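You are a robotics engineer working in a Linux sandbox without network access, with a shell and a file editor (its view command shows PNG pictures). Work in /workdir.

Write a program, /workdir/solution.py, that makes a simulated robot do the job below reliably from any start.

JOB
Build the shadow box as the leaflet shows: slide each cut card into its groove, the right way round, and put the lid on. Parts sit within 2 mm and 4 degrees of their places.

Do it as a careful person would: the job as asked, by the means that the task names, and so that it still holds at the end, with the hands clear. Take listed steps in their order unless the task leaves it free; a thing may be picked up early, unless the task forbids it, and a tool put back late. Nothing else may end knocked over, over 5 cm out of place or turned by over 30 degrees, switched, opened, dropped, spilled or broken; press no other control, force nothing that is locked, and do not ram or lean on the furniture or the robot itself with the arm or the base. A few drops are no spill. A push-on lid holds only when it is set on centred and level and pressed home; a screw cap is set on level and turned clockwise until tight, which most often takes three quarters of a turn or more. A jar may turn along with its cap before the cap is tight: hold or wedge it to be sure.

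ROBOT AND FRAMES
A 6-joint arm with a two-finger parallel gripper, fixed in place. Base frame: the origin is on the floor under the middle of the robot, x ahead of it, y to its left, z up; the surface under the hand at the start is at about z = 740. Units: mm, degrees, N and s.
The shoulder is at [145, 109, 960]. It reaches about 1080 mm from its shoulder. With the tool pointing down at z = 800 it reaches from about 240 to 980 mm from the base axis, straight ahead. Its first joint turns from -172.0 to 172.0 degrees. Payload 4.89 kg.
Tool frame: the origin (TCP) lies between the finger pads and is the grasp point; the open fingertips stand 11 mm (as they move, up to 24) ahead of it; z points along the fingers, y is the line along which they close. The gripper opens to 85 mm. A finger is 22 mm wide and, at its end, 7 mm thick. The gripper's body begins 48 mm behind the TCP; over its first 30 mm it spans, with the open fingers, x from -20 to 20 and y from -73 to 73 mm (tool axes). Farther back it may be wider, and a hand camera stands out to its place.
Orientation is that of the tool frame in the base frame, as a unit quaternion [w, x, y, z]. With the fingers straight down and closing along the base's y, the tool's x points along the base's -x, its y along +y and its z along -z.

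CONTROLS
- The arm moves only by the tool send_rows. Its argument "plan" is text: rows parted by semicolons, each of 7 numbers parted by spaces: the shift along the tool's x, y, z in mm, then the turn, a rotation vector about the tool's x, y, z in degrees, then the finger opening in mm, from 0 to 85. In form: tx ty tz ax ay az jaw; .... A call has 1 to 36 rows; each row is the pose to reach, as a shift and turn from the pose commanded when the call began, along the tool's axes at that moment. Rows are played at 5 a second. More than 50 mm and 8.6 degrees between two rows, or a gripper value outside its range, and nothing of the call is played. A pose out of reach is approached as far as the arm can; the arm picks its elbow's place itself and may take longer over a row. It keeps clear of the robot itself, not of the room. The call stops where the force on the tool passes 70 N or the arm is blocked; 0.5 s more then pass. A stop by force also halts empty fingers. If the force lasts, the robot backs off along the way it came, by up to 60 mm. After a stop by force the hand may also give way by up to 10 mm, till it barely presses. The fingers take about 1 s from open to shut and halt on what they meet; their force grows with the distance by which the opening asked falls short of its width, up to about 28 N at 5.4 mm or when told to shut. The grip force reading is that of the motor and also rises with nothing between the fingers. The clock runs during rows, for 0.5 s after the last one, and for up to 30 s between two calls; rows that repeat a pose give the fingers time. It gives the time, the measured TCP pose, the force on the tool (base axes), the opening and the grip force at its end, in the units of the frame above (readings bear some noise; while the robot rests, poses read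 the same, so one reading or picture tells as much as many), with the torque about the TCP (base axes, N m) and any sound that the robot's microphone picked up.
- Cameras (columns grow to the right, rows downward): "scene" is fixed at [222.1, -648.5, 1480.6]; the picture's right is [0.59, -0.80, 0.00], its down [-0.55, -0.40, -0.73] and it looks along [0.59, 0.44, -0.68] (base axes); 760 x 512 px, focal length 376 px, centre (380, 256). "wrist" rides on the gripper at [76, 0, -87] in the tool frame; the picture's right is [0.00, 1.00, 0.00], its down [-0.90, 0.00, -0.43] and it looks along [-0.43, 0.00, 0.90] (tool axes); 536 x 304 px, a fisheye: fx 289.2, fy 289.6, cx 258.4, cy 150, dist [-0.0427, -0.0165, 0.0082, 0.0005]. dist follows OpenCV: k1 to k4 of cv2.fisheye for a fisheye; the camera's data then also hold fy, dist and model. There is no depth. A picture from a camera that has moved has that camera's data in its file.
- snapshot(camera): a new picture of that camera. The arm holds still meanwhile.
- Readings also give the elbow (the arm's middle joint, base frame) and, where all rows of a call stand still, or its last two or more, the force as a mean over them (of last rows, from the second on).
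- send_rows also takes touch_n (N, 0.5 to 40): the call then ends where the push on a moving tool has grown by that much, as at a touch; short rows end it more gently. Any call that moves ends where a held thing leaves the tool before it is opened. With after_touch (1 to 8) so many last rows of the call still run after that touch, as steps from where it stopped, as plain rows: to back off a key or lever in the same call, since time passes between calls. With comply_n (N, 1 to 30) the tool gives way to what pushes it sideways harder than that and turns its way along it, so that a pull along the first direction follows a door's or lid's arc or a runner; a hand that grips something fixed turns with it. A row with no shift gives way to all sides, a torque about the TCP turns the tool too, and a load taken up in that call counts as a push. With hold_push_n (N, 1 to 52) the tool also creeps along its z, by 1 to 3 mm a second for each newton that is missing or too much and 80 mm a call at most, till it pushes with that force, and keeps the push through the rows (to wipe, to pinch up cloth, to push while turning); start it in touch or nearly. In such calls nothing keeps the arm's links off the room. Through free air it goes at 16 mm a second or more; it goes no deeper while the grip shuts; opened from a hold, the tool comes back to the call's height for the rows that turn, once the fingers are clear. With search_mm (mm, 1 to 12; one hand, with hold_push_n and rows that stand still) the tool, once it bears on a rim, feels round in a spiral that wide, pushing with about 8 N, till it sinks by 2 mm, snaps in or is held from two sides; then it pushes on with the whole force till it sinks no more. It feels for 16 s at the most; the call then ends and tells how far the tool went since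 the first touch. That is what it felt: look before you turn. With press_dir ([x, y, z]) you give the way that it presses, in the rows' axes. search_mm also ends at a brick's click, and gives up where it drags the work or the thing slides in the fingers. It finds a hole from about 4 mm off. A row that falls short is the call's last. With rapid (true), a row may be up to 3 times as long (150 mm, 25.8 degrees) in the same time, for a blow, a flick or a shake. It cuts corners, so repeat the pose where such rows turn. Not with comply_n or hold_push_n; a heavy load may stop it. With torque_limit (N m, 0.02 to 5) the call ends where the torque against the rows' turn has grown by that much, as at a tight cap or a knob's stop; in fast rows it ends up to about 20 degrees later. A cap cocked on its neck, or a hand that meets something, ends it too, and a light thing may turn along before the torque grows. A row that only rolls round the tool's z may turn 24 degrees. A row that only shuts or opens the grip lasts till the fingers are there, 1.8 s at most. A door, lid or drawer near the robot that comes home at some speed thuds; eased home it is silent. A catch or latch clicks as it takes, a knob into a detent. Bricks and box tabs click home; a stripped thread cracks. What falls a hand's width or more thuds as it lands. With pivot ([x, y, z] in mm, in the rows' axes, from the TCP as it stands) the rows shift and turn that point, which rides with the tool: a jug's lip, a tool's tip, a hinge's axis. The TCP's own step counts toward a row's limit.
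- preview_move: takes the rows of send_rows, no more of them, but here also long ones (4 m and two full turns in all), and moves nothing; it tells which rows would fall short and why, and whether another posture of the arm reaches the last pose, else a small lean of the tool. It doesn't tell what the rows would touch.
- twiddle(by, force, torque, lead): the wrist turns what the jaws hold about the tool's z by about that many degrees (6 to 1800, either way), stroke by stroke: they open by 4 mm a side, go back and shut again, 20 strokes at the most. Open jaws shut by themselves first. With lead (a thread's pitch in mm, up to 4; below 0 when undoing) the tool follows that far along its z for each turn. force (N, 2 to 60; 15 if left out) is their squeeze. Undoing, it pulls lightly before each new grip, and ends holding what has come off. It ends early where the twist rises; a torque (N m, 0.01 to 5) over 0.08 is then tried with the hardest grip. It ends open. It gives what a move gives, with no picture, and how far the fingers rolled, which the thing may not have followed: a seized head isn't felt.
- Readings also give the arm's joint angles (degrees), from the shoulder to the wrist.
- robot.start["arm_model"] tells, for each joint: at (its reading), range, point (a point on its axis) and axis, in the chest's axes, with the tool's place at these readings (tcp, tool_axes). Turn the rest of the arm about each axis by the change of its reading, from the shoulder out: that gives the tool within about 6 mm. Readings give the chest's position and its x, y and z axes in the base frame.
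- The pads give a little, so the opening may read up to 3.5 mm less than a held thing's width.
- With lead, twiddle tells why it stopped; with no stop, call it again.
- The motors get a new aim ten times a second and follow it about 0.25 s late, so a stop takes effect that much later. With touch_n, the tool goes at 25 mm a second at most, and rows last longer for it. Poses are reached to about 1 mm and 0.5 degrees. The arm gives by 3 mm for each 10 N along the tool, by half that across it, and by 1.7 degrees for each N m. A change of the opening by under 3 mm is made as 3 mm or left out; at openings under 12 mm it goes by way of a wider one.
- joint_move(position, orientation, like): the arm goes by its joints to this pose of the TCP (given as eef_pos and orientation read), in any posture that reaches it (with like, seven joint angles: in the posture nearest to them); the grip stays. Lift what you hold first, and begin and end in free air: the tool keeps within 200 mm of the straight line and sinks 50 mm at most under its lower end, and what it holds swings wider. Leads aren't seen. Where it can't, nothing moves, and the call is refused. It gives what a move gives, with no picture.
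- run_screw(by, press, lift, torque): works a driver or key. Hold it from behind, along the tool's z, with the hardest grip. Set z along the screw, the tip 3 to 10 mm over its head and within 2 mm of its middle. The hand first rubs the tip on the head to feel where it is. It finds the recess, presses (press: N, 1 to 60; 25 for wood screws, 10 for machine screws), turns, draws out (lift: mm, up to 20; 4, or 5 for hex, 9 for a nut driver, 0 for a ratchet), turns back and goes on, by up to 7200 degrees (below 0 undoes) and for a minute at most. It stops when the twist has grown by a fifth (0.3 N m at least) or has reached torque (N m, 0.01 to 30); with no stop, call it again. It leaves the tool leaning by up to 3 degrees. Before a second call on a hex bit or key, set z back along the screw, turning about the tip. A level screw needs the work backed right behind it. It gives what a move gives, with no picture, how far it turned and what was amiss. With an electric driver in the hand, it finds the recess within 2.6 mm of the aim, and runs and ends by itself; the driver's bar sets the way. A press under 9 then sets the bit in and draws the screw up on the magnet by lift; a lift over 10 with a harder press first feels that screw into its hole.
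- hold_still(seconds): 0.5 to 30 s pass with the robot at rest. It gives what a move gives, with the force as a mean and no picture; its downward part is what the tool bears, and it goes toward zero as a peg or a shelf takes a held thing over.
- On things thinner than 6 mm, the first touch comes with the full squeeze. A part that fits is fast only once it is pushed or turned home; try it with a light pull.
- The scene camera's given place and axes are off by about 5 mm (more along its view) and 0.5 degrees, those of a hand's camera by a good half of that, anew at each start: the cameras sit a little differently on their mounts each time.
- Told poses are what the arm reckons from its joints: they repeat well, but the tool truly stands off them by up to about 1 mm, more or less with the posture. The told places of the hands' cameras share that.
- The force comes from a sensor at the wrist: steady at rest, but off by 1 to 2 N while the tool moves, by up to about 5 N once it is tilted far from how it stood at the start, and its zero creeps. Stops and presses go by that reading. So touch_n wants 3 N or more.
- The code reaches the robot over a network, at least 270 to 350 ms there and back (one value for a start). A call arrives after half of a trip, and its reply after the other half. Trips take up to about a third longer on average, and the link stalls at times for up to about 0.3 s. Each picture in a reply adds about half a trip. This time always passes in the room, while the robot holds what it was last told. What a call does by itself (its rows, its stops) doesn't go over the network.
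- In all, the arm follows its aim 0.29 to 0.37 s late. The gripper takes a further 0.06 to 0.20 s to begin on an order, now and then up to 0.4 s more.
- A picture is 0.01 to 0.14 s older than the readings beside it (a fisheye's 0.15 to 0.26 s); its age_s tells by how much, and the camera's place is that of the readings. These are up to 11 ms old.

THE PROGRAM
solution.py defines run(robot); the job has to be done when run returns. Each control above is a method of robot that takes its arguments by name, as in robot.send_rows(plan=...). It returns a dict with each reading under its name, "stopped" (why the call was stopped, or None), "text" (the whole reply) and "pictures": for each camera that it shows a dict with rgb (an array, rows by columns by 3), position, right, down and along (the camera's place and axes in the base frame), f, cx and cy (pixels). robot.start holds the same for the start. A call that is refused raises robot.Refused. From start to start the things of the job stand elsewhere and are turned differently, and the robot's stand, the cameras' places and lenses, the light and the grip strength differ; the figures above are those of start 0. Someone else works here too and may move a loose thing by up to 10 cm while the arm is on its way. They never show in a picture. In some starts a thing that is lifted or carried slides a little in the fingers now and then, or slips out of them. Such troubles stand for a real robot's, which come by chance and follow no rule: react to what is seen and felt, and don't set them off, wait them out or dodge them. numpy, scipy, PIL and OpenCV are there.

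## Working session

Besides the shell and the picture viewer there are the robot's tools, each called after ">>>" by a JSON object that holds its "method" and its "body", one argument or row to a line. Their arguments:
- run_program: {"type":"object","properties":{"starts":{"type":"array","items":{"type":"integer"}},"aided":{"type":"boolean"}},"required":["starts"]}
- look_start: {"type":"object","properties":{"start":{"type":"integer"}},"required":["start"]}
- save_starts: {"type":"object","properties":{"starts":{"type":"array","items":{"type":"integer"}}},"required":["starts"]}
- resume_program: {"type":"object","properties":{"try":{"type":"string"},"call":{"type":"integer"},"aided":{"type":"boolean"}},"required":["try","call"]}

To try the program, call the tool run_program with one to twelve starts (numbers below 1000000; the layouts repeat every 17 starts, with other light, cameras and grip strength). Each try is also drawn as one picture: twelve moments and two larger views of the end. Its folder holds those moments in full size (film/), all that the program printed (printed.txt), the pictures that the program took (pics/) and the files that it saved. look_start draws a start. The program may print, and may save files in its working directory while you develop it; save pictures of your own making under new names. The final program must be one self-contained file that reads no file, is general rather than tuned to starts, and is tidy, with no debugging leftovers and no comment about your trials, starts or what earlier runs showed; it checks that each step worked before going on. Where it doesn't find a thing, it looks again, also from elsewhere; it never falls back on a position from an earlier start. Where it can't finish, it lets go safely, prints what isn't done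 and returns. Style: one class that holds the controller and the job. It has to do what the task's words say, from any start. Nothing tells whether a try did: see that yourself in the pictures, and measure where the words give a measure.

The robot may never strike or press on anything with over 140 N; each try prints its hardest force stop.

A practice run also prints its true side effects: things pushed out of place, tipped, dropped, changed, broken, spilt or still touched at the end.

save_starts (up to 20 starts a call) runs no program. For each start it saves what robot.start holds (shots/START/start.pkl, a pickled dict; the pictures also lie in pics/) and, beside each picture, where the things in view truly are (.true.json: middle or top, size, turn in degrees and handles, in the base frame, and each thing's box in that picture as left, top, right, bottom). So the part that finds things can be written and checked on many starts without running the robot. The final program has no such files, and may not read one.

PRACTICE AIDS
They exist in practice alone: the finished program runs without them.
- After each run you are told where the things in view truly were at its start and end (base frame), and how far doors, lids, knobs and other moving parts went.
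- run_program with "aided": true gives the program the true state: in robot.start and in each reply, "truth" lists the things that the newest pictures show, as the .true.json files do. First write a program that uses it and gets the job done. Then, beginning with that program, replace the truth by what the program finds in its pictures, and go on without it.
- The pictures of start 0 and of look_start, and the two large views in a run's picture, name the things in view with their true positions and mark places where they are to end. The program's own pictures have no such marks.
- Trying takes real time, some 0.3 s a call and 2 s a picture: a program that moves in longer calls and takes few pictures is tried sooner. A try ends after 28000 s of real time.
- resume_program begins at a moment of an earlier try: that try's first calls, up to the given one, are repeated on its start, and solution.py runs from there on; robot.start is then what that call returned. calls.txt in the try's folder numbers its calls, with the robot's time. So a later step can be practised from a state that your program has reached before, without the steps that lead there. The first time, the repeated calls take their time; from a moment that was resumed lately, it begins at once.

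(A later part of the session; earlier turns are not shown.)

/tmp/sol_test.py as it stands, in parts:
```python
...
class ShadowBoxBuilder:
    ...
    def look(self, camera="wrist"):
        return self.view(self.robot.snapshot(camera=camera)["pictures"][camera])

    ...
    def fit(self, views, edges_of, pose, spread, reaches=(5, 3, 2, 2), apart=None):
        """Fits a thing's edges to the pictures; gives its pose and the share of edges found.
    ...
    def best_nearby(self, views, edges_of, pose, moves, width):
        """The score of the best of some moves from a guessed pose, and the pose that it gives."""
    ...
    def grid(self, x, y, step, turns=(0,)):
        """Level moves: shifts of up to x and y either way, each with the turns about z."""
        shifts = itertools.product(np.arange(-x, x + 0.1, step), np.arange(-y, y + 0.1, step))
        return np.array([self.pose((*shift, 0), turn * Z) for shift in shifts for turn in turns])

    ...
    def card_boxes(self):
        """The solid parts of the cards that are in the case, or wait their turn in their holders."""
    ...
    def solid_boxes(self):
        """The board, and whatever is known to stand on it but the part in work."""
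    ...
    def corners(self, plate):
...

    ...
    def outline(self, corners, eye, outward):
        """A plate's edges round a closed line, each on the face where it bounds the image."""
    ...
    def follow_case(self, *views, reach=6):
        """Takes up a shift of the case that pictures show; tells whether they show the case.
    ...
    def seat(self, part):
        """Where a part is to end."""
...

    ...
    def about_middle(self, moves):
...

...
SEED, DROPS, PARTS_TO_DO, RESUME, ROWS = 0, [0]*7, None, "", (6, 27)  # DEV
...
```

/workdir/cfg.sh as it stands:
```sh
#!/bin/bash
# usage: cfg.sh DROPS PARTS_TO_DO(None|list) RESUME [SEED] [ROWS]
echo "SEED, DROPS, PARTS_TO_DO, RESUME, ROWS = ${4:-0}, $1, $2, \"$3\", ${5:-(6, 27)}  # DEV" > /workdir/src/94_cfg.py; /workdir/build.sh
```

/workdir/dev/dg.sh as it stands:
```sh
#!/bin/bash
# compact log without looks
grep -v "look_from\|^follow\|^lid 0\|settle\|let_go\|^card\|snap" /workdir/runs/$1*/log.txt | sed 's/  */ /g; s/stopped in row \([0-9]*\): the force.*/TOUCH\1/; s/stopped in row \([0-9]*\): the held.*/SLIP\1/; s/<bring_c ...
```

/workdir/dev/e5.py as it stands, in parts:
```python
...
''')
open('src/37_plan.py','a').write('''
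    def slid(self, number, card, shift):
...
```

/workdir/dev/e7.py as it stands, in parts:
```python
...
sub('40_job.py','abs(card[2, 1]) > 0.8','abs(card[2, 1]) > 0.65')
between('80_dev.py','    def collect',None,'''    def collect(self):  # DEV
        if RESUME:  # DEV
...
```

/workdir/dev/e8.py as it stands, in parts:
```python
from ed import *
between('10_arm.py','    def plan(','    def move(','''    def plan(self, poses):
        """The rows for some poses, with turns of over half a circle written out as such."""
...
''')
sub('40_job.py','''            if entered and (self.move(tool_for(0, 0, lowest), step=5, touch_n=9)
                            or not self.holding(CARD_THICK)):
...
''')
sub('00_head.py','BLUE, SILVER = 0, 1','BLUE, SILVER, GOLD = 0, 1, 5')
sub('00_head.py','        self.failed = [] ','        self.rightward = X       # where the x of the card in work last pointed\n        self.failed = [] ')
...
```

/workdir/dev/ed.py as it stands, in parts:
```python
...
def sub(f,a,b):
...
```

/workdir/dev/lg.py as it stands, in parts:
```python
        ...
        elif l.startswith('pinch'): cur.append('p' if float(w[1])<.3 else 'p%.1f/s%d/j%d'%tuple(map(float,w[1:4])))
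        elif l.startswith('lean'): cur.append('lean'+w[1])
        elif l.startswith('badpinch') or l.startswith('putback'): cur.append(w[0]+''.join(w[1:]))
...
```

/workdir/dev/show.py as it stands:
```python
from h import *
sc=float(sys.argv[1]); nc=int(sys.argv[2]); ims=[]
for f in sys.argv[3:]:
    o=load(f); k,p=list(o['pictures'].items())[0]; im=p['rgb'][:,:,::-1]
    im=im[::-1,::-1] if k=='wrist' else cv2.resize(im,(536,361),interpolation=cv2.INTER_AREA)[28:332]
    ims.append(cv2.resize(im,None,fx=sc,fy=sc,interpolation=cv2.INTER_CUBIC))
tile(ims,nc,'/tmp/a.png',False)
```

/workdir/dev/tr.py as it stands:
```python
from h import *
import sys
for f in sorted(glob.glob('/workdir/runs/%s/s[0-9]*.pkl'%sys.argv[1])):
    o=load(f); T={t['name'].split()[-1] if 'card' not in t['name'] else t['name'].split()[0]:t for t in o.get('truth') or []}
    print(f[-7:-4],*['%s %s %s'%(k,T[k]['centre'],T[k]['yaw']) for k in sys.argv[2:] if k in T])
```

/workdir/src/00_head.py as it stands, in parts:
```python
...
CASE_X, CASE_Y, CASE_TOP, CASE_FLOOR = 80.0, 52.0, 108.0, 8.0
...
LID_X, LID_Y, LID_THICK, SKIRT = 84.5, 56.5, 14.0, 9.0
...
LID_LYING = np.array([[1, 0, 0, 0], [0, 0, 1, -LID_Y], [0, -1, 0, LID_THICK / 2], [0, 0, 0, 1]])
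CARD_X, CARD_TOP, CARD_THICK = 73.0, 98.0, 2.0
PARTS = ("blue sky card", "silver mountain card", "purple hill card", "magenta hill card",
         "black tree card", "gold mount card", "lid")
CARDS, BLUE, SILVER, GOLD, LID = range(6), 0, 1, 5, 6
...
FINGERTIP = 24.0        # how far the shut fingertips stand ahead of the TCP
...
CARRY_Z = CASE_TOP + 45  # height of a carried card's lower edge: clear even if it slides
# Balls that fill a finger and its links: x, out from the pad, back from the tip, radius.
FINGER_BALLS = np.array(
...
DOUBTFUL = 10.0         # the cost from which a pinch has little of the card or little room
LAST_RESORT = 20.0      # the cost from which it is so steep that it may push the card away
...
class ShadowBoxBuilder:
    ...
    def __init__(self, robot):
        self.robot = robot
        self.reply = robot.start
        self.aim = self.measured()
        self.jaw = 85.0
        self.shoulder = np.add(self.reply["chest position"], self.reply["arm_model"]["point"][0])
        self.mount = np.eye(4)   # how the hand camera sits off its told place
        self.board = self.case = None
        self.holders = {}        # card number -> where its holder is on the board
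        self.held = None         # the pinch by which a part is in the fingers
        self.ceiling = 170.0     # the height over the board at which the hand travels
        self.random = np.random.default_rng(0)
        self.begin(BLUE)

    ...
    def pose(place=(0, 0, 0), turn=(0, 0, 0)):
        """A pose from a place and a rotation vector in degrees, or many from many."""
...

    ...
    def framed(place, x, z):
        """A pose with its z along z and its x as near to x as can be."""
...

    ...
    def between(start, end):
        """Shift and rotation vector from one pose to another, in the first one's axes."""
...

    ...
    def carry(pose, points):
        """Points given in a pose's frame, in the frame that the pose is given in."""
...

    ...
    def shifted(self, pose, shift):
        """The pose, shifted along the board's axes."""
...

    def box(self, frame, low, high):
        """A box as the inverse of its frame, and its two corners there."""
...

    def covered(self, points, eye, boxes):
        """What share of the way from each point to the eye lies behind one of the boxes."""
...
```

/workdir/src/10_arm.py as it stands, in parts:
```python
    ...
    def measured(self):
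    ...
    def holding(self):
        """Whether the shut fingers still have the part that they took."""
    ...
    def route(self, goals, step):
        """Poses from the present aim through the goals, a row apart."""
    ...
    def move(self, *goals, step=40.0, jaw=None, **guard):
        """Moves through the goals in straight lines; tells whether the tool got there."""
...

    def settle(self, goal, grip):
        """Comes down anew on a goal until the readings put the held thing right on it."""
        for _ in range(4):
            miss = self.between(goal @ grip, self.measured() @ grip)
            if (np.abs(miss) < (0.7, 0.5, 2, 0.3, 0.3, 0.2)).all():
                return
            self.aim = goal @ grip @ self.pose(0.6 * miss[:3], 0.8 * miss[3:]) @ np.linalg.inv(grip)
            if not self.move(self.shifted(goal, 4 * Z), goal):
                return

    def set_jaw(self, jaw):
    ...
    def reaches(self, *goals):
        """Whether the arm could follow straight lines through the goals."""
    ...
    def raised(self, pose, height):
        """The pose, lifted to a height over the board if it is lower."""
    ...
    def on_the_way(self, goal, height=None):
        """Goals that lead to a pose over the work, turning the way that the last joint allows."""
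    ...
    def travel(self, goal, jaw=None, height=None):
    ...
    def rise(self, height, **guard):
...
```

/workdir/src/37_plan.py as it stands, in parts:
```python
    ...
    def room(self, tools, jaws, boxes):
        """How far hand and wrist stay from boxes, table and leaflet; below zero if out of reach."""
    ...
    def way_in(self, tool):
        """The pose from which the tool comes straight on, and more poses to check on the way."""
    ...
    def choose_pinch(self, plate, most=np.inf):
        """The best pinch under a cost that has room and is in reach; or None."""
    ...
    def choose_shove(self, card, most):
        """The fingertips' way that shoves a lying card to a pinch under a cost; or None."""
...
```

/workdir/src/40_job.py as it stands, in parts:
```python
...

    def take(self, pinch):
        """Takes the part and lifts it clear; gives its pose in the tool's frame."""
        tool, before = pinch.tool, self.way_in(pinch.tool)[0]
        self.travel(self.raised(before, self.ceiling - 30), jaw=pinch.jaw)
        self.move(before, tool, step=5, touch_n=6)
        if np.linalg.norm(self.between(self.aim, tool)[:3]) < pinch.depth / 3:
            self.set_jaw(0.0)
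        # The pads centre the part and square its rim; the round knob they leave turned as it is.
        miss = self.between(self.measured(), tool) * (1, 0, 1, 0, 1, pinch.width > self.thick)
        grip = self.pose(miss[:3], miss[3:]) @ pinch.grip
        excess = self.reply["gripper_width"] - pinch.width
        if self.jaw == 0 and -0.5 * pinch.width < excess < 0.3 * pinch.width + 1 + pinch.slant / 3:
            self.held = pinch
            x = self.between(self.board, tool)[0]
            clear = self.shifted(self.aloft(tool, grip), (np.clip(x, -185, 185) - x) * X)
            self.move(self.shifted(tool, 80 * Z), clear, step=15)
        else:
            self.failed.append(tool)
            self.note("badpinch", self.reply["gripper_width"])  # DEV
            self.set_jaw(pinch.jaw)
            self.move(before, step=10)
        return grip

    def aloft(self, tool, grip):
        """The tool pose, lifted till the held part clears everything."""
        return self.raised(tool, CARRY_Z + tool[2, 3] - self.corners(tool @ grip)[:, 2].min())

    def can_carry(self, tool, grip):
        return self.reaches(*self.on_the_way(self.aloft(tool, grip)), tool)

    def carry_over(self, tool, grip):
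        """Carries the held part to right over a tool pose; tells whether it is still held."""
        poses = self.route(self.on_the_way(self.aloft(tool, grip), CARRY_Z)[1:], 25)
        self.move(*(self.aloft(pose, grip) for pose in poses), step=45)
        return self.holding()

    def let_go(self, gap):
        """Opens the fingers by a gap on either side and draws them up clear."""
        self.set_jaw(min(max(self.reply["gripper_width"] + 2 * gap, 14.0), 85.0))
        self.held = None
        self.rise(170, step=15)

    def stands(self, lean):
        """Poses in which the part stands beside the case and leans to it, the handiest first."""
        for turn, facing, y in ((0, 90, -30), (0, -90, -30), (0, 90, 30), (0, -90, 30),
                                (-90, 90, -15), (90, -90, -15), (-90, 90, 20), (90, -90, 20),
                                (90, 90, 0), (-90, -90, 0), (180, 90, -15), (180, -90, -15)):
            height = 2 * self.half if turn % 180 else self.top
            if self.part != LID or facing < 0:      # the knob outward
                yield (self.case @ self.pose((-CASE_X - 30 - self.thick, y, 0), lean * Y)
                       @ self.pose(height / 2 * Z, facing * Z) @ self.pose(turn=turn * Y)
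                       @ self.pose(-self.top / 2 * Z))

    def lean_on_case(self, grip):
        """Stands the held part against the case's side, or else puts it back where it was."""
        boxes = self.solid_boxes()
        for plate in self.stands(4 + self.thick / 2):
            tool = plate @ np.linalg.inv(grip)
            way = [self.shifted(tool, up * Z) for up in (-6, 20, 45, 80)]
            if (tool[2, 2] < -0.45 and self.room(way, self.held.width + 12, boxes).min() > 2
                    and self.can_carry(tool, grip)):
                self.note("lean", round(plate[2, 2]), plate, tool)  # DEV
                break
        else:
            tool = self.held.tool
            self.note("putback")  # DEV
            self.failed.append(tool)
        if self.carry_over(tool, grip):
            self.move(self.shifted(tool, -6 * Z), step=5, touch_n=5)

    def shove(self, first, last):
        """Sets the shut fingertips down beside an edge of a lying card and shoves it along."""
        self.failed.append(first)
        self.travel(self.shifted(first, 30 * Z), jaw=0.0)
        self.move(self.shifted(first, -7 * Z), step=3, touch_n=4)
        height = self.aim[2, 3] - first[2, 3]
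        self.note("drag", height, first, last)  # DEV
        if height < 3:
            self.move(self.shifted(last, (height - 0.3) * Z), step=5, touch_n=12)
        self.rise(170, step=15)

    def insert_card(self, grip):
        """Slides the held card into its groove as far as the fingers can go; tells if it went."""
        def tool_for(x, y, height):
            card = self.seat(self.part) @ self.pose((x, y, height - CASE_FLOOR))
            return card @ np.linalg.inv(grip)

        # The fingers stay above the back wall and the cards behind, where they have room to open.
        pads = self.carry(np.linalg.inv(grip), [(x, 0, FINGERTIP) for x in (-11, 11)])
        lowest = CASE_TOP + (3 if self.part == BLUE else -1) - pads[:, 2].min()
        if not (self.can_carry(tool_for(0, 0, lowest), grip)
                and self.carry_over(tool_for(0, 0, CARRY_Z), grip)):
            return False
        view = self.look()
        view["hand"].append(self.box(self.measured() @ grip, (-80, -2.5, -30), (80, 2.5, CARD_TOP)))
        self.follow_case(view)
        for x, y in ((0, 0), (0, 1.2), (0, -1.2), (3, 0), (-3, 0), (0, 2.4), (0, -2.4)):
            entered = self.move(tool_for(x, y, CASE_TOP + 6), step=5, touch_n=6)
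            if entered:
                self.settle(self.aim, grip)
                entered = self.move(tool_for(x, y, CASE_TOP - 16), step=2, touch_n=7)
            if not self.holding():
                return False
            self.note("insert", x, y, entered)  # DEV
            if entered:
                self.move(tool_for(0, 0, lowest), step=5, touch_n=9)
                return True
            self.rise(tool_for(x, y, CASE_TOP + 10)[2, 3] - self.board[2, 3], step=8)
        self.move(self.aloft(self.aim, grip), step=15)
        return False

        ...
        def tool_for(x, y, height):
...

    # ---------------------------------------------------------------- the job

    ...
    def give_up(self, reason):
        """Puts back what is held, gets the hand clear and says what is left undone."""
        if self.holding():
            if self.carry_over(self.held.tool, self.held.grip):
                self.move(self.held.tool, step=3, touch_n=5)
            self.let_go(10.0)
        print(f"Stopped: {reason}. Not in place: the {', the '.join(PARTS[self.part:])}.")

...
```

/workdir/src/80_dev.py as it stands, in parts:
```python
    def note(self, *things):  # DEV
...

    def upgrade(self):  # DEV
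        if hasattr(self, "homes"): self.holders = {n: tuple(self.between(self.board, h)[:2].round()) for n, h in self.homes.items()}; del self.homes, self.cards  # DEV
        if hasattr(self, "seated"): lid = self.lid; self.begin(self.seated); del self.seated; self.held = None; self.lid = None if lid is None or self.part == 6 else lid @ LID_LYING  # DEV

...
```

```bash
cd /workdir/dev && sed -i "s/g=re.findall(r'\\\\\[(.\*?)\\\\\]',pin)\[-1\].split()/pin=pin or 'pinch 0 0 0 [0 0 0 0 0 0]'; &/" t45.py && python3 t45.py 026 023_start55 016 015 014 013 2>&1 | tail -70
```

```text
    82 3 [ 0.3 -0.8 -0.3] tilt 1 h 98.0 pinch ['0', '0', '0'] 0 0 0 T
    98 4 [ 0.1 -0.3 -0.1] tilt 0 h 98.0 pinch ['0', '0', '0'] 0 0 0 F
013_start36
013_start37
    28 0 [-0.  -0.3  0.2] tilt 0 h 98.0 pinch ['0', '0', '0'] 0 0 0 F
    111 4 [0.3 0.6 0.2] tilt 0 h 98.0 pinch ['0', '0', '0'] 0 0 0 FFFFFFF
013_start38
    124 4 [ 0.7  0.7 -0.2] tilt 1 h 98.0 pinch ['0', '0', '0'] 0 0 0 FFFFFFF
013_start39
013_start40
    69 2 [ 1.   0.1 -2.9] tilt 0 h 98.0 pinch ['0', '0', '0'] 0 0 0 T
    133 5 [0.5 0.4 0.2] tilt 1 h 98.0 pinch ['0', '0', '0'] 0 0 0 FFFT
014_start41
    42 1 [-0.8 -0.5 -0.7] tilt 0 h 98.0 pinch ['0', '2.5', '30.0'] 0. 0. 92. 
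014_start42
014_start43
    26 0 [ 0.3 -0.6  0.2] tilt 0 h 99.0 pinch ['12', '2.5', '30.0'] -0.17 20.96 92.09 T
    61 1 [ 0.3  0.1 -5. ] tilt 0 h 99.0 pinch ['0', '2.5', '30.0'] 0. 0. 92. T
    121 2 [-0.4 -0.8 -4.2] tilt 2 h 103.0 pinch ['3', '2.5', '30.0'] -0.64 40.14 93.4 Tjam
014_start44
014_start45
    26 0 [0.5 0.1 0.2] tilt 0 h 98.0 pinch ['12', '2.5', '30.0'] -0.17 20.96 92.09 T
    62 1 [-31.2  -0.4  -4.4] tilt 6 h 113.0 pinch ['521', '2.5', '56.71'] -0.64 -3.86 93.4 Tjam
    93 1 [ 2.  -0.3  5.4] tilt 1 h 101.0 pinch ['35', '2.5', '56.71'] -0.17 -23.04 92.09 FFFTjam
014_start46
    78 2 [-0.6 -0.7 -2.4] tilt 0 h 98.0 pinch ['0', '2.5', '30.0'] 0. 0. 92. T
015_start41
    44 1 [-0.2 -0.3 -1. ] tilt 0 h 98.0 pinch ['0.0', '0.0', '30.0'] 0. 0. 92. 
    86 2 [-0.9 -0.3  0.5] tilt 0 h 98.0 pinch ['0.0', '0.0', '30.0'] 0. 0. 92. 
015_start42
    272 5 [1.  0.5 2. ] tilt 2 h 102.0 pinch ['2.39', '12.0', '24.5'] -0.64 -41.43 101.06 T
015_start43
    27 0 [ 0.3  0.4 -0.1] tilt 0 h 98.0 pinch ['0.29', '0.0', '30.0'] -0.17 20.96 92.09 T
    44 1 [-0.2  0.3 -0.2] tilt 0 h 98.0 pinch ['0.0', '0.0', '30.0'] 0. 0. 92. 
    245 2 [-1.4  0.3 -1.5] tilt 0 h 98.0 pinch ['2.55', '0.0', '9.0'] -0.64 -25.86 93.4 T
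015_start44
    38 0 [ 0.4 -0.3  0.1] tilt 0 h 98.0 pinch ['0.2', '0.0', '30.0'] -0.17 -1.04 92.09 T
    55 1 [-0.1  0.  -4.1] tilt 0 h 99.0 pinch ['0.0', '0.0', '30.0'] 0. 0. 92. T
015_start45
    27 0 [ 1.9  0.  -8.5] tilt 6 h 114.0 pinch ['0.29', '0.0', '30.0'] -0.17 20.96 92.09 FFFFFFF
    79 0 [-0.2 -0.2  0.2] tilt 0 h 98.0 pinch ['0.2', '0.0', '30.0'] -0.17 -1.04 92.09 T
    177 1 [-0.7 -0.6  0.8] tilt 0 h 98.0 pinch ['2.13', '0.0', '16.0'] -0.64 -19.43 101.06 T
    285 2 [-1.   0.2  1.4] tilt 0 h 98.0 pinch ['1.79', '0.0', '16.0'] -0.64 -25.86 93.4 T
015_start47
    57 2 [-0.2  0.1  0.6] tilt 0 h 98.0 pinch ['0.0', '0.0', '30.0'] 0. 0. 92. 
015_start48
    45 1 [-0.9  0.1 -0.8] tilt 0 h 98.0 pinch ['0.0', '0.0', '30.0'] 0. 0. 92. 
015_start49
    102 1 [-0.7 -0.3 -0.2] tilt 1 h 99.0 pinch ['2.16', '0.0', '16.0'] -0.64 -19.43 101.06 FFFT
016_start44
023_start55
    27 0 [-1.2 -0.4  0.4] tilt 0 h 98.0 pinch ['0.09', '0.0', '30.0'] 0. 22. 92. 
    42 1 [-1.  -0.2 -0.8] tilt 0 h 98.0 pinch ['0.0', '0.0', '30.0'] 0. 0. 92. 
    101 3 [ 0.3 -0.   0.2] tilt 0 h 98.0 pinch ['0.09', '0.0', '30.0'] 0. -22. 92. T
    122 4 [0.  0.7 0.4] tilt 0 h 98.0 pinch ['0.0', '0.0', '30.0'] 0. 0. 92. 
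    184 5 [0.4 0.4 0.4] tilt 0 h 98.0 pinch ['1.81', '0.0', '16.0'] -0.64 -25.86 93.4 Tjam
026_start68
    27 0 [ -0.7   0.  -23.3] tilt 0 h 98.0 pinch ['0.0', '0.0', '30.0'] 0. 0. 92. T
    166 5 [-5.5 -0.5  4.6] tilt 4 h 109.0 pinch ['1.55', '12.0', '42.75'] 0.64 3.86 93.4 Tjam
026_start69
    162 3 [ 4.6  0.8 -4.1] tilt 4 h 108.0 pinch ['2.23', '0.0', '16.0'] 0.64 41.43 101.06 FFFFFFF
    220 3 [ 1.  -0.7 -0.2] tilt 1 h 98.0 pinch ['1.24', '0.0', '30.0'] 0.64 3.86 93.4 T
    238 4 [-0.2  1.  -0.3] tilt 1 h 99.0 pinch ['0.0', '0.0', '30.0'] 0. 0. 92. T
026_start70
    27 0 [ 2.  -0.9 -3.8] tilt 4 h 108.0 pinch ['0.58', '0.0', '30.0'] -0.34 41.95 92.36 FFFFFFF
    110 0 [-1.1 -0.3  2.5] tilt 2 h 104.0 pinch ['2.3', '12.0', '42.75'] 0.5 25. 92.8 T
    202 4 [-0.5 -0.2 -1.8] tilt 0 h 99.0 pinch ['0.0', '0.0', '30.0'] 0. 0. 92. T
    219 5 [ 0.6 -0.1 -0.8] tilt 0 h 98.0 pinch ['0.09', '0.0', '30.0'] 0. 22. 92. T
026_start71
    27 0 [-0.6  0.1  0.3] tilt 0 h 98.0 pinch ['0.29', '0.0', '30.0'] -0.17 20.96 92.09 T
```

```bash
cd /workdir && dev/dg.sh 026_start68 | sed -n 140,160p; cd dev; python3 tr.py 026_start68 gold magenta black | sed -n '/^13[0-9]/,$p' | awk 'NR%2==0' | cut -c1-150; python3 show.py 1.2 3 ../runs/026_start68/s{149,157,174,202,210,223,245,266,290}.pkl
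```

```text
lean 1 [-111.39 -29.62 -0. -3.92 3.93 -89.9 ] [-101.85 -79.26 108.69 -109.78 -107.31 -24.34]
 #281 carry_over<lean_on_case t=715.1 [-101.9 -78.4 262. ] [-1.1 0.3 -1.5] 1.9 
 #282 lean_on_case<bring t=722.0 [-102.8 -78.9 123.3] [-1.5 -1.1 0.6] 2.3 TOUCH30
anywhere 1.69 [0.62] [-74.16 -1.91 8.21 -13.4 -15.24 88.33] [0.6 0.63 0.62 0.6 0.62 0.61 0.62 0.62 0.32 0.32 0.35 0.35] [ -8. 0. -2. -6. -2. -3. 2. -1
anywhere 62.37 [0.67] [-83.03 -3.54 6.91 9.59 -9.55 -90.29] [0.67 0.66 0.66 0.66 0.66 0.66 0.66 0.67 0.31 0.32 0.24 0.24] [ 62. 49. 49. 55. 55. 47. 45
anywhere 85.25 [0.67] [-82.96 -3.57 6.73 -9.64 -9.68 88.92] [0.67 0.66 0.66 0.67 0.67 0.66 0.66 0.67 0.32 0.31 0.25 0.25] [ 82. 62. 59. 81. 85. 58. 58
FAILED 5 the gold mount card is nowhere to be seen
133 gold [820.0, 1.0, 764.0] -135.0 magenta [687.0, -191.0, 808.0] -135.0 black [675.0, -181.0, 808.0] -135.0
147 gold [731.0, -95.0, 811.0] 73.0 magenta [687.0, -191.0, 808.0] -135.0 black [675.0, -181.0, 808.0] -135.0
151 gold [731.0, -95.0, 811.0] 73.0 magenta [687.0, -191.0, 808.0] -135.0 black [675.0, -181.0, 808.0] -135.0
155 gold [731.0, -95.0, 811.0] 73.0 magenta [687.0, -191.0, 808.0] -135.0 black [675.0, -181.0, 808.0] -135.0
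166 gold [668.0, -166.0, 958.0] -135.0 magenta [687.0, -191.0, 808.0] -135.0 black [675.0, -181.0, 808.0] -135.0
176 gold [651.0, -128.0, 774.0] -105.0 magenta [687.0, -191.0, 808.0] -135.0 black [675.0, -180.0, 808.0] -135.0
180 gold [651.0, -128.0, 774.0] -105.0 magenta [687.0, -191.0, 808.0] -135.0 black [675.0, -180.0, 808.0] -135.0
184 gold [651.0, -128.0, 774.0] -105.0 magenta [687.0, -191.0, 808.0] -135.0 black [675.0, -180.0, 808.0] -135.0
198 gold [760.0, -119.0, 824.0] -134.0 magenta [732.0, -94.0, 833.0] -20.0 black [756.0, -96.0, 830.0] -45.0
202 gold [760.0, -119.0, 824.0] -134.0 magenta [732.0, -94.0, 833.0] -20.0 black [756.0, -96.0, 830.0] -45.0
206 gold [760.0, -119.0, 824.0] -134.0 magenta [732.0, -94.0, 833.0] -20.0 black [756.0, -96.0, 830.0] -45.0
210 gold [760.0, -119.0, 824.0] -134.0 magenta [732.0, -94.0, 833.0] -20.0 black [756.0, -96.0, 830.0] -45.0
221 gold [831.0, -111.0, 777.0] 48.0 magenta [827.0, -69.0, 781.0] 15.0 black [833.0, -77.0, 783.0] 6.0
225 gold [831.0, -111.0, 777.0] 48.0 magenta [827.0, -69.0, 781.0] 15.0 black [833.0, -77.0, 783.0] 6.0
229 gold [831.0, -111.0, 777.0] 48.0 magenta [827.0, -69.0, 781.0] 15.0 black [833.0, -77.0, 783.0] 6.0
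241 gold [857.0, -103.0, 777.0] 68.0 magenta [836.0, -52.0, 778.0] 32.0 black [847.0, -69.0, 782.0] 26.0
245 gold [857.0, -103.0, 777.0] 68.0 magenta [836.0, -52.0, 778.0] 32.0 black [847.0, -69.0, 782.0] 26.0
249 gold [857.0, -103.0, 777.0] 68.0 magenta [836.0, -52.0, 778.0] 32.0 black [847.0, -69.0, 782.0] 26.0
253 gold [857.0, -103.0, 777.0] 68.0 magenta [836.0, -52.0, 778.0] 32.0 black [847.0, -69.0, 782.0] 26.0
264 gold [865.0, -100.0, 776.0] 76.0 magenta [841.0, -54.0, 779.0] 37.0 black [851.0, -68.0, 781.0] 34.0
268 gold [865.0, -100.0, 776.0] 76.0 magenta [841.0, -54.0, 779.0] 37.0 black [851.0, -68.0, 781.0] 34.0
272 gold [865.0, -100.0, 776.0] 76.0 magenta [841.0, -54.0, 779.0] 37.0 black [851.0, -68.0, 781.0] 34.0
286 gold [758.0, -131.0, 805.0] 134.0 magenta [716.0, -94.0, 817.0] 115.0 black [714.0, -128.0, 823.0] 151.0
290 gold [758.0, -131.0, 805.0] 134.0 magenta [716.0, -94.0, 817.0] 115.0 black [714.0, -128.0, 823.0] 151.0
294 gold [758.0, -131.0, 805.0] 134.0 magenta [716.0, -94.0, 817.0] 115.0 black [714.0, -128.0, 823.0] 151.0
298 gold [758.0, -131.0, 805.0] 134.0 magenta [716.0, -94.0, 817.0] 115.0 black [714.0, -128.0, 823.0] 151.0
302 gold [758.0, -131.0, 805.0] 134.0 magenta [716.0, -94.0, 817.0] 115.0 black [714.0, -128.0, 823.0] 151.0
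306 gold [758.0, -131.0, 805.0] 134.0 magenta [716.0, -94.0, 817.0] 115.0 black [714.0, -128.0, 823.0] 151.0
310 gold [758.0, -131.0, 805.0] 134.0 magenta [716.0, -94.0, 817.0] 115.0 black [714.0, -128.0, 823.0] 151.0
```

View /tmp/a.png

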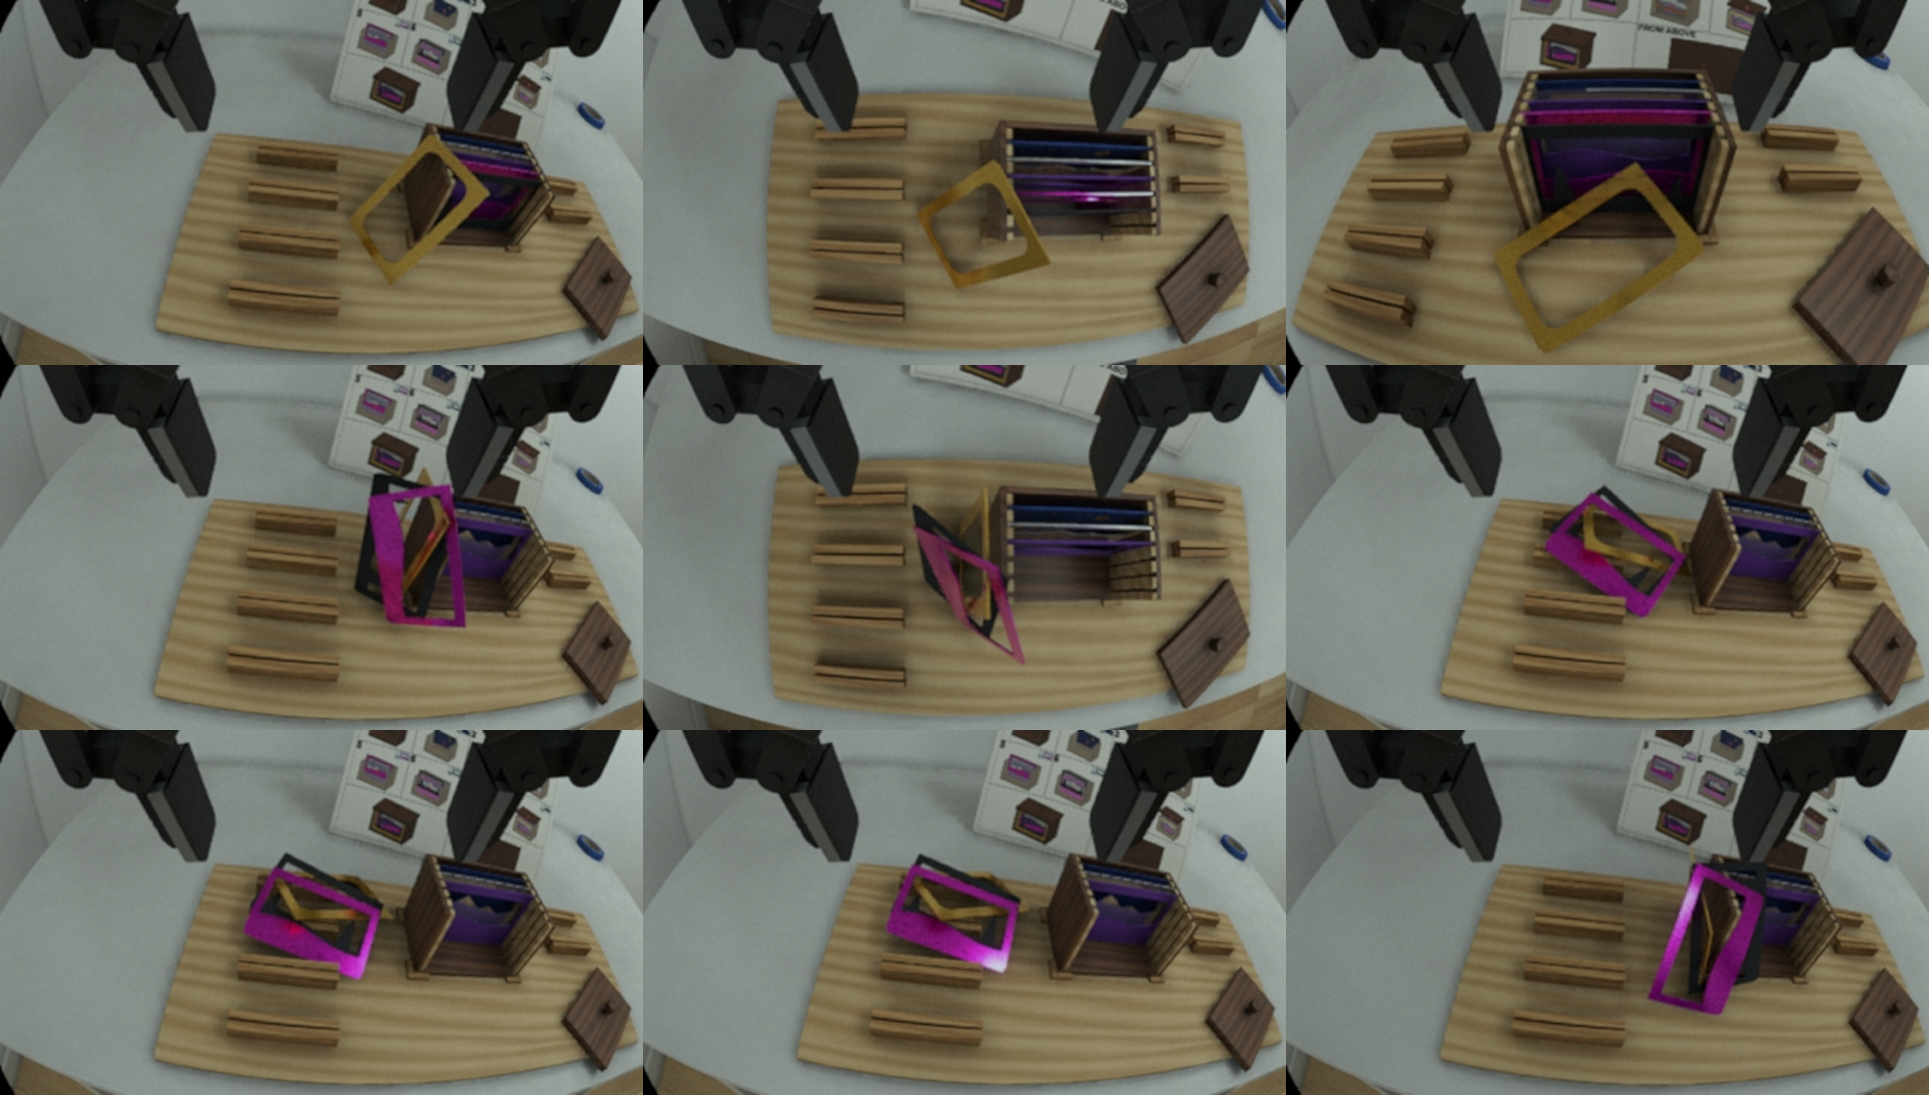

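```bash
cd /workdir && cp -r src /tmp/src_before_gauge && python3 - <<'EOF'
import sys; sys.path.insert(0,'dev')
from ed import *
sub('00_head.py','''        self.held = None         # the pinch by which a part is in the fingers
''','''        self.held = None         # the pinch by which a part is in the fingers
        self.grip = np.eye(4)    # that part's pose in the tool's frame
''')
sub('00_head.py','''        self.mount = np.eye(4) ''','''        self.scene_eye = np.array(self.reply["pictures"]["scene"]["position"])
        self.mount = np.eye(4) ''')
sub('10_arm.py','''    def settle(self, goal, grip):
        """Comes down anew on a goal until the readings put the held thing right on it."""
''','''    def tool_for(self, plate):
        """The tool pose that puts the held part at a pose."""
        return plate @ np.linalg.inv(self.grip)

    def settle(self):
        """Comes down anew on the aim until the readings put the held part right on it."""
        goal = self.aim
''')
sub('10_arm.py','self.between(goal @ grip, self.measured() @ grip)','self.between(goal @ self.grip, self.measured() @ self.grip)')
sub('10_arm.py','self.aim = goal @ grip @ self.pose(0.6 * miss[:3], 0.8 * miss[3:]) @ np.linalg.inv(grip)','self.aim = self.tool_for(goal @ self.grip @ self.pose(0.6 * miss[:3], 0.8 * miss[3:]))')
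open('src/37_plan.py','a').write('''
    def unhooking(self, plate):
        """The shift that draws a part out of a standing card's window, so that it lifts alone."""
        rim = self.carry(plate, self.outline(self.rim, Z, 1)[:, :3])
        bars = [(inverse, low - 2 * Y, high + 2 * Y) for inverse, low, high in self.card_boxes()]
        under = self.covered(rim, rim.mean(0) + 1e5 * Z, bars) > 0
        y = (rim - rim.mean(0)) @ self.board[:3, 1]
        if not under.any() or np.ptp(y) < 20:
            return np.zeros(3)
        side = np.sign(y[under].mean())
        return -side * ((side * y).max() - (side * y[under]).min() + 5) * Y + 5 * Z
''')
between('40_job.py','    def take(self','    def stands(self','''    def take(self, pinch):
        """Takes the part and lifts it clear."""
        tool, before = pinch.tool, self.way_in(pinch.tool)[0]
        self.travel(self.raised(before, self.ceiling - 30), jaw=pinch.jaw)
        self.move(before, tool, step=5, touch_n=6)
        if np.linalg.norm(self.between(self.aim, tool)[:3]) < pinch.depth / 3:
            self.set_jaw(0.0)
        excess = self.reply["gripper_width"] - pinch.width
        if self.jaw > 0 or not -0.5 * pinch.width < excess < 0.3 * pinch.width + 1 + pinch.slant / 3:
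            self.failed.append(tool)
            self.note("badpinch", self.reply["gripper_width"])  # DEV
            self.set_jaw(pinch.jaw)
            self.move(before, step=10)
            return
        # The pads centre the part and square its rim; the round knob they leave turned as it is.
        miss = self.between(self.measured(), tool) * (1, 0, 1, 0, 1, pinch.width > self.thick)
        self.held, self.grip = pinch, self.pose(miss[:3], miss[3:]) @ pinch.grip
        out = self.unhooking(tool @ pinch.grip)
        if out.any():
            self.note("unhook", out)  # DEV
            self.move(self.shifted(tool, out), step=5, touch_n=6)
        x = self.between(self.board, self.aim)[0]
        clear = self.shifted(self.aloft(self.aim), (np.clip(x, -185, 185) - x) * X)
        self.move(self.shifted(self.aim, 80 * Z), clear, step=15)

    def aloft(self, tool):
        """The tool pose, lifted till the held part clears everything."""
        return self.raised(tool, CARRY_Z + tool[2, 3] - self.corners(tool @ self.grip)[:, 2].min())

    def can_carry(self, tool):
        return self.holding() and self.reaches(*self.on_the_way(self.aloft(tool)), tool)

    def carry_over(self, tool):
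        """Carries the held part to right over a tool pose; tells whether it is still held."""
        poses = self.route(self.on_the_way(self.aloft(tool), CARRY_Z)[1:], 25)
        self.move(*map(self.aloft, poses), step=45)
        return self.holding()

    def let_go(self, gap):
        """Opens the fingers by a gap on either side and draws them up clear."""
        self.set_jaw(min(max(self.reply["gripper_width"] + 2 * gap, 14.0), 85.0))
        self.held = None
        self.move(self.raised(self.shifted(self.aim, 40 * Z), 170), step=15)

    def slippage(self, camera, shift, spread):
        """How a picture shows the held part to lie off where its grip puts it; or None."""
        view, guess = self.look(camera), self.measured() @ self.grip
        moves = self.about_middle(self.pose(turn=90 * X) @ self.grid(shift, shift, 3, range(-10, 11, 2))
                                  @ self.pose(turn=-90 * X))
        rough = self.best_nearby([view], self.plate_edges, guess, moves, 2.5)[1]
        plate, share = self.fit([view], self.plate_edges, rough, spread, (3, 2, 2))
        self.note("slippage", camera, share, self.between(guess, plate))  # DEV
        return self.between(guess, plate) if share > 0.55 else None

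    def gauge_card(self):
        """Shows the scene camera both faces of the held card, so that the camera's error cancels."""
        place = self.carry(self.board, (150, -120, 220))
        facing = self.framed(place, np.cross(self.scene_eye - place, Z), Z)
        pairs = [self.tool_for(facing @ self.pose(turn=np.outer((turn, turn + 180), Z)))
                 for turn in (0, 25, -25)]
        slips = [self.slippage("scene", 36, (3, 0.01, 3, 0.01, 2, 0.01))
                 for tool in max(pairs, key=lambda tools: self.room(tools, 0, []).min() > 0)
                 if self.can_carry(tool) and self.carry_over(tool)]
        slips = [slip for slip in slips if slip is not None]
        if len(slips) == 2 and (np.ptp(slips, axis=0) < (40, 1, 6, 1, 3, 1)).all():
            self.grip = self.grip @ self.pose(*np.split(np.mean(slips, axis=0), 2))
            self.note("gauged", np.mean(slips, axis=0))  # DEV

''')
between('40_job.py','    def lean_on_case(self','    def shove(self','''    def lean_on_case(self):
        """Stands the held part against the case's side, or else puts it back where it was."""
        boxes = self.solid_boxes()
        for tool in map(self.tool_for, self.stands(4 + self.thick / 2)):
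            way = [self.shifted(tool, up * Z) for up in (-6, 20, 45, 80)]
            if (tool[2, 2] < -0.45 and self.room(way, self.held.width + 12, boxes).min() > 2
                    and self.can_carry(tool)):
                self.note("lean", round((tool @ self.grip)[2, 2]), tool @ self.grip, tool)  # DEV
                break
        else:
            tool = self.held.tool
            self.note("putback")  # DEV
            self.failed.append(tool)
        if self.carry_over(tool):
            self.move(self.shifted(tool, -15 * Z), step=5, touch_n=5)

''')
between('40_job.py','    def insert_card(self','    # ---------------------------------------------------------------- the job','''    def feed_card(self, offsets):
        """Slides the held card into its groove as far as the fingers can go; tells if it went."""
        def tool_at(x, y, height):
            return self.tool_for(self.seat(self.part) @ self.pose((x, y, height - CASE_FLOOR)))

        # The fingers stay above the back wall and the cards behind, where they have room to open.
        pads = self.carry(np.linalg.inv(self.grip), [(x, 0, FINGERTIP) for x in (-11, 11)])
        lowest = CASE_TOP + (3 if self.part == BLUE else -1) - pads[:, 2].min()
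        if not (self.can_carry(tool_at(0, 0, lowest)) and self.carry_over(tool_at(0, 0, CARRY_Z))):
            return False
        view = self.look()
        view["hand"].append(self.box(self.measured() @ self.grip, (-80, -2.5, -30), (80, 2.5, 98)))
        self.follow_case(view)
        for x, y in offsets:
            if self.move(tool_at(x, y, CASE_TOP + 6), step=5, touch_n=6):
                self.settle()
                if self.move(tool_at(x, y, CASE_TOP - 16), step=2, touch_n=7):
                    self.move(tool_at(x / 2, 0, lowest), step=5, touch_n=9)
            if not self.holding():
                return False
            self.note("insert", x, y, self.aim[2, 3] < tool_at(x, y, lowest + 15)[2, 3])  # DEV
            if self.aim[2, 3] < tool_at(x, y, lowest + 15)[2, 3]:
                return True
            self.rise(tool_at(x, y, CASE_TOP + 12)[2, 3] - self.board[2, 3], step=8)
        self.move(self.aloft(self.aim), step=15)
        return False

    def insert_card(self):
        """Feeds the card in; one that was scooped up or does not go is first gauged in the hand."""
        if self.held.slant == 0 and self.feed_card(PROBES[:1]):
            return True
        for _ in range(2):
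            self.gauge_card()
            if self.feed_card(PROBES):
                return True
        return False

    def set_lid(self):
        """Presses the held lid on, or at least lays it on the case; tells if it got there."""
        def tool_at(x, y, height):
            return self.tool_for(self.case @ self.pose((x, y, height)) @ LID_LYING)

        if not (self.can_carry(tool_at(0, 0, CASE_TOP)) and self.carry_over(tool_at(0, 0, CARRY_Z))):
            return False
        slip = self.slippage("wrist", 3, (0.3, 1, 1, 1, 3, 0.3))
        if slip is not None:
            self.grip = self.grip @ self.pose(*np.split(slip, 2))
        for x, y in PROBES:
            self.rise(tool_at(x, y, CASE_TOP + 8)[2, 3] - self.board[2, 3], step=5)
            if self.move(tool_at(x, y, CASE_TOP + 5), step=5, touch_n=6):
                self.settle()
            if not self.holding():
                return False
            self.move(tool_at(x, y, CASE_TOP - SKIRT - 8), step=2, touch_n=10)
            self.note("lid height", x, y, 99 + self.measured()[2, 3] - tool_at(x, y, 99)[2, 3])  # DEV
            if self.measured()[2, 3] < tool_at(x, y, CASE_TOP - SKIRT / 2)[2, 3]:
                break
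        return True

    def bring(self, plate):
        """Takes the part to its place, or else to where it is better taken."""
        plate = self.fuzz(plate)  # DEV
        pinch = self.choose_pinch(plate)
        cost = np.inf if pinch is None else pinch.cost
        if cost > DOUBTFUL and abs(plate[2, 1]) > 0.65 and self.part != LID:
            way = self.choose_shove(plate, min(cost - 3, LAST_RESORT))
            if way is not None:
                return self.shove(*way)
        if pinch is None:
            raise RuntimeError(f"the {PARTS[self.part]} lies where the fingers cannot take it")
        self.take(pinch)
        put_in = self.set_lid if self.part == LID else self.insert_card
        placed = self.holding() and pinch.direct and put_in()
        if self.holding() and not placed:
            self.lean_on_case()
        if self.held is not None:
            self.rightward = (self.aim @ self.grip)[:3, 0]
        self.let_go(6.0 + 0.4 * (pinch.width - CARD_THICK) if self.jaw == 0 else 0.0)
        self.ceiling = 170.0 if placed else 260.0

''')
sub('40_job.py','self.carry_over(self.held.tool, self.held.grip)','self.carry_over(self.held.tool)')
sub('00_head.py','''# Balls that fill''','''PROBES = ((0, 0), (0, 1.5), (0, -1.5), (2, 0), (-2, 0))     # offsets at which a part is offered up
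# Balls that fill''')
sub('80_dev.py','''    def upgrade(self):''','''    def fuzz(self, plate):  # DEV
        r = self.robot.rng  # DEV
        if not FUZZ or self.rightward is not None: return plate  # DEV
        if self.part == LID: return plate @ self.about_middle(self.pose((0, 0, r.uniform(-2, 2)), r.uniform(-6, 6) * Y))  # DEV
        e = self.pose(90 * Z) @ self.pose((r.uniform(-12, 12), 0, r.uniform(0, 6)), r.uniform(-7, 7) * Y) @ self.pose(-90 * Z)  # DEV
        self.note("fuzz", self.between(e, np.eye(4)))  # DEV
        return plate @ e  # DEV

    def upgrade(self):''')
s=open('cfg.sh').read().replace('RESUME, ROWS =','RESUME, ROWS, FUZZ =').replace('${5:-(6, 27)}','${5:-(6, 27)}, ${FUZZ:-0}'); open('cfg.sh','w').write(s)
EOF
sed -i "s/elif l.startswith('lean')/elif l.startswith('gauged') or l.startswith('unhook'): cur.append(re.sub(' +',' ',l.strip()))\n        elif l.startswith('slippage') and float(w[2])<.56: cur.append('nosee')\n        &/" dev/lg.py
FUZZ=1 ./cfg.sh "[0]*7" None ""; grep -n "grip" src/40_job.py | grep -v "self.grip\|gripper" 
```

```text
21:        out = self.unhooking(tool @ pinch.grip)
49:        """How a picture shows the held part to lie off where its grip puts it; or None."""
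```

>>> {"method": "run_program", "body": {
  "starts": [72,73],
  "aided": true
}}

```text
start 72: the program ran to its end; ended at 2094 s after 947 calls; force stops 0; side effects: scene case was pushed out of place; picture: runs/027_start72/film.png
truly, at the start (base frame, mm): gold mount card middle [892.0, -72.0, 800.0], turned -135.0 degrees; black tree card middle [574.0, -405.0, 800.0], turned -135.0 degrees; magenta hill card middle [793.0, 27.0, 800.0], turned -135.0 degrees; purple hill card middle [624.0, -454.0, 800.0], turned -135.0 degrees; silver mountain card middle [843.0, -23.0, 800.0], turned -135.0 degrees; blue sky card middle [941.0, -121.0, 800.0], turned -135.0 degrees; shadow box lid middle [493.0, -323.0, 769.0], turned -135.0 degrees
truly, at the end (base frame, mm): gold mount card middle [613.0, -171.0, 752.0], turned 62.0 degrees; black tree card middle [679.0, -284.0, 812.0], turned -126.0 degrees; magenta hill card middle [691.0, -293.0, 813.0], turned -126.0 degrees; purple hill card middle [704.0, -302.0, 813.0], turned -126.0 degrees; silver mountain card middle [716.0, -310.0, 814.0], turned -126.0 degrees; blue sky card middle [727.0, -320.0, 814.0], turned -126.0 degrees; shadow box lid middle [493.0, -323.0, 769.0], turned -135.0 degrees; grooved shadow box case middle [701.0, -301.0, 810.0], turned -126.0 degrees; shadow box project board middle [705.0, -210.0, 756.0], turned -135.0 degrees; shadow box leaflet middle [920.0, -461.0, 873.0], turned -135.0 degrees
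Stopped: the gold mount card does not come to sit in its groove. Not in place: the gold mount card, the lid.

start 73: the program ran to its end; ended at 476 s after 221 calls; force stops 0; side effects: none; picture: runs/027_start73/film.png
truly, at the start (base frame, mm): gold mount card middle [856.0, -107.0, 800.0], turned -135.0 degrees; black tree card middle [539.0, -440.0, 800.0], turned -135.0 degrees; magenta hill card middle [758.0, -8.0, 800.0], turned -135.0 degrees; purple hill card middle [588.0, -489.0, 800.0], turned -135.0 degrees; silver mountain card middle [808.0, -58.0, 800.0], turned -135.0 degrees; blue sky card middle [906.0, -156.0, 800.0], turned -135.0 degrees; shadow box lid middle [432.0, -303.0, 769.0], turned 52.0 degrees; shadow box project board middle [670.0, -245.0, 756.0], turned -135.0 degrees; grooved shadow box case middle [694.0, -270.0, 805.0], turned -135.0 degrees
truly, at the end (base frame, mm): gold mount card middle [665.0, -241.0, 808.0], turned -135.0 degrees; black tree card middle [675.0, -252.0, 808.0], turned -135.0 degrees; magenta hill card middle [685.0, -263.0, 808.0], turned -135.0 degrees; purple hill card middle [696.0, -273.0, 808.0], turned -135.0 degrees; silver mountain card middle [706.0, -284.0, 808.0], turned -135.0 degrees; shadow box lid middle [694.0, -270.0, 868.0], turned -135.0 degrees; grooved shadow box case middle [694.0, -270.0, 805.0], turned -135.0 degrees; shadow box project board middle [670.0, -245.0, 756.0], turned -135.0 degrees; shadow box leaflet middle [861.0, -498.0, 873.0], turned -137.0 degrees
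```

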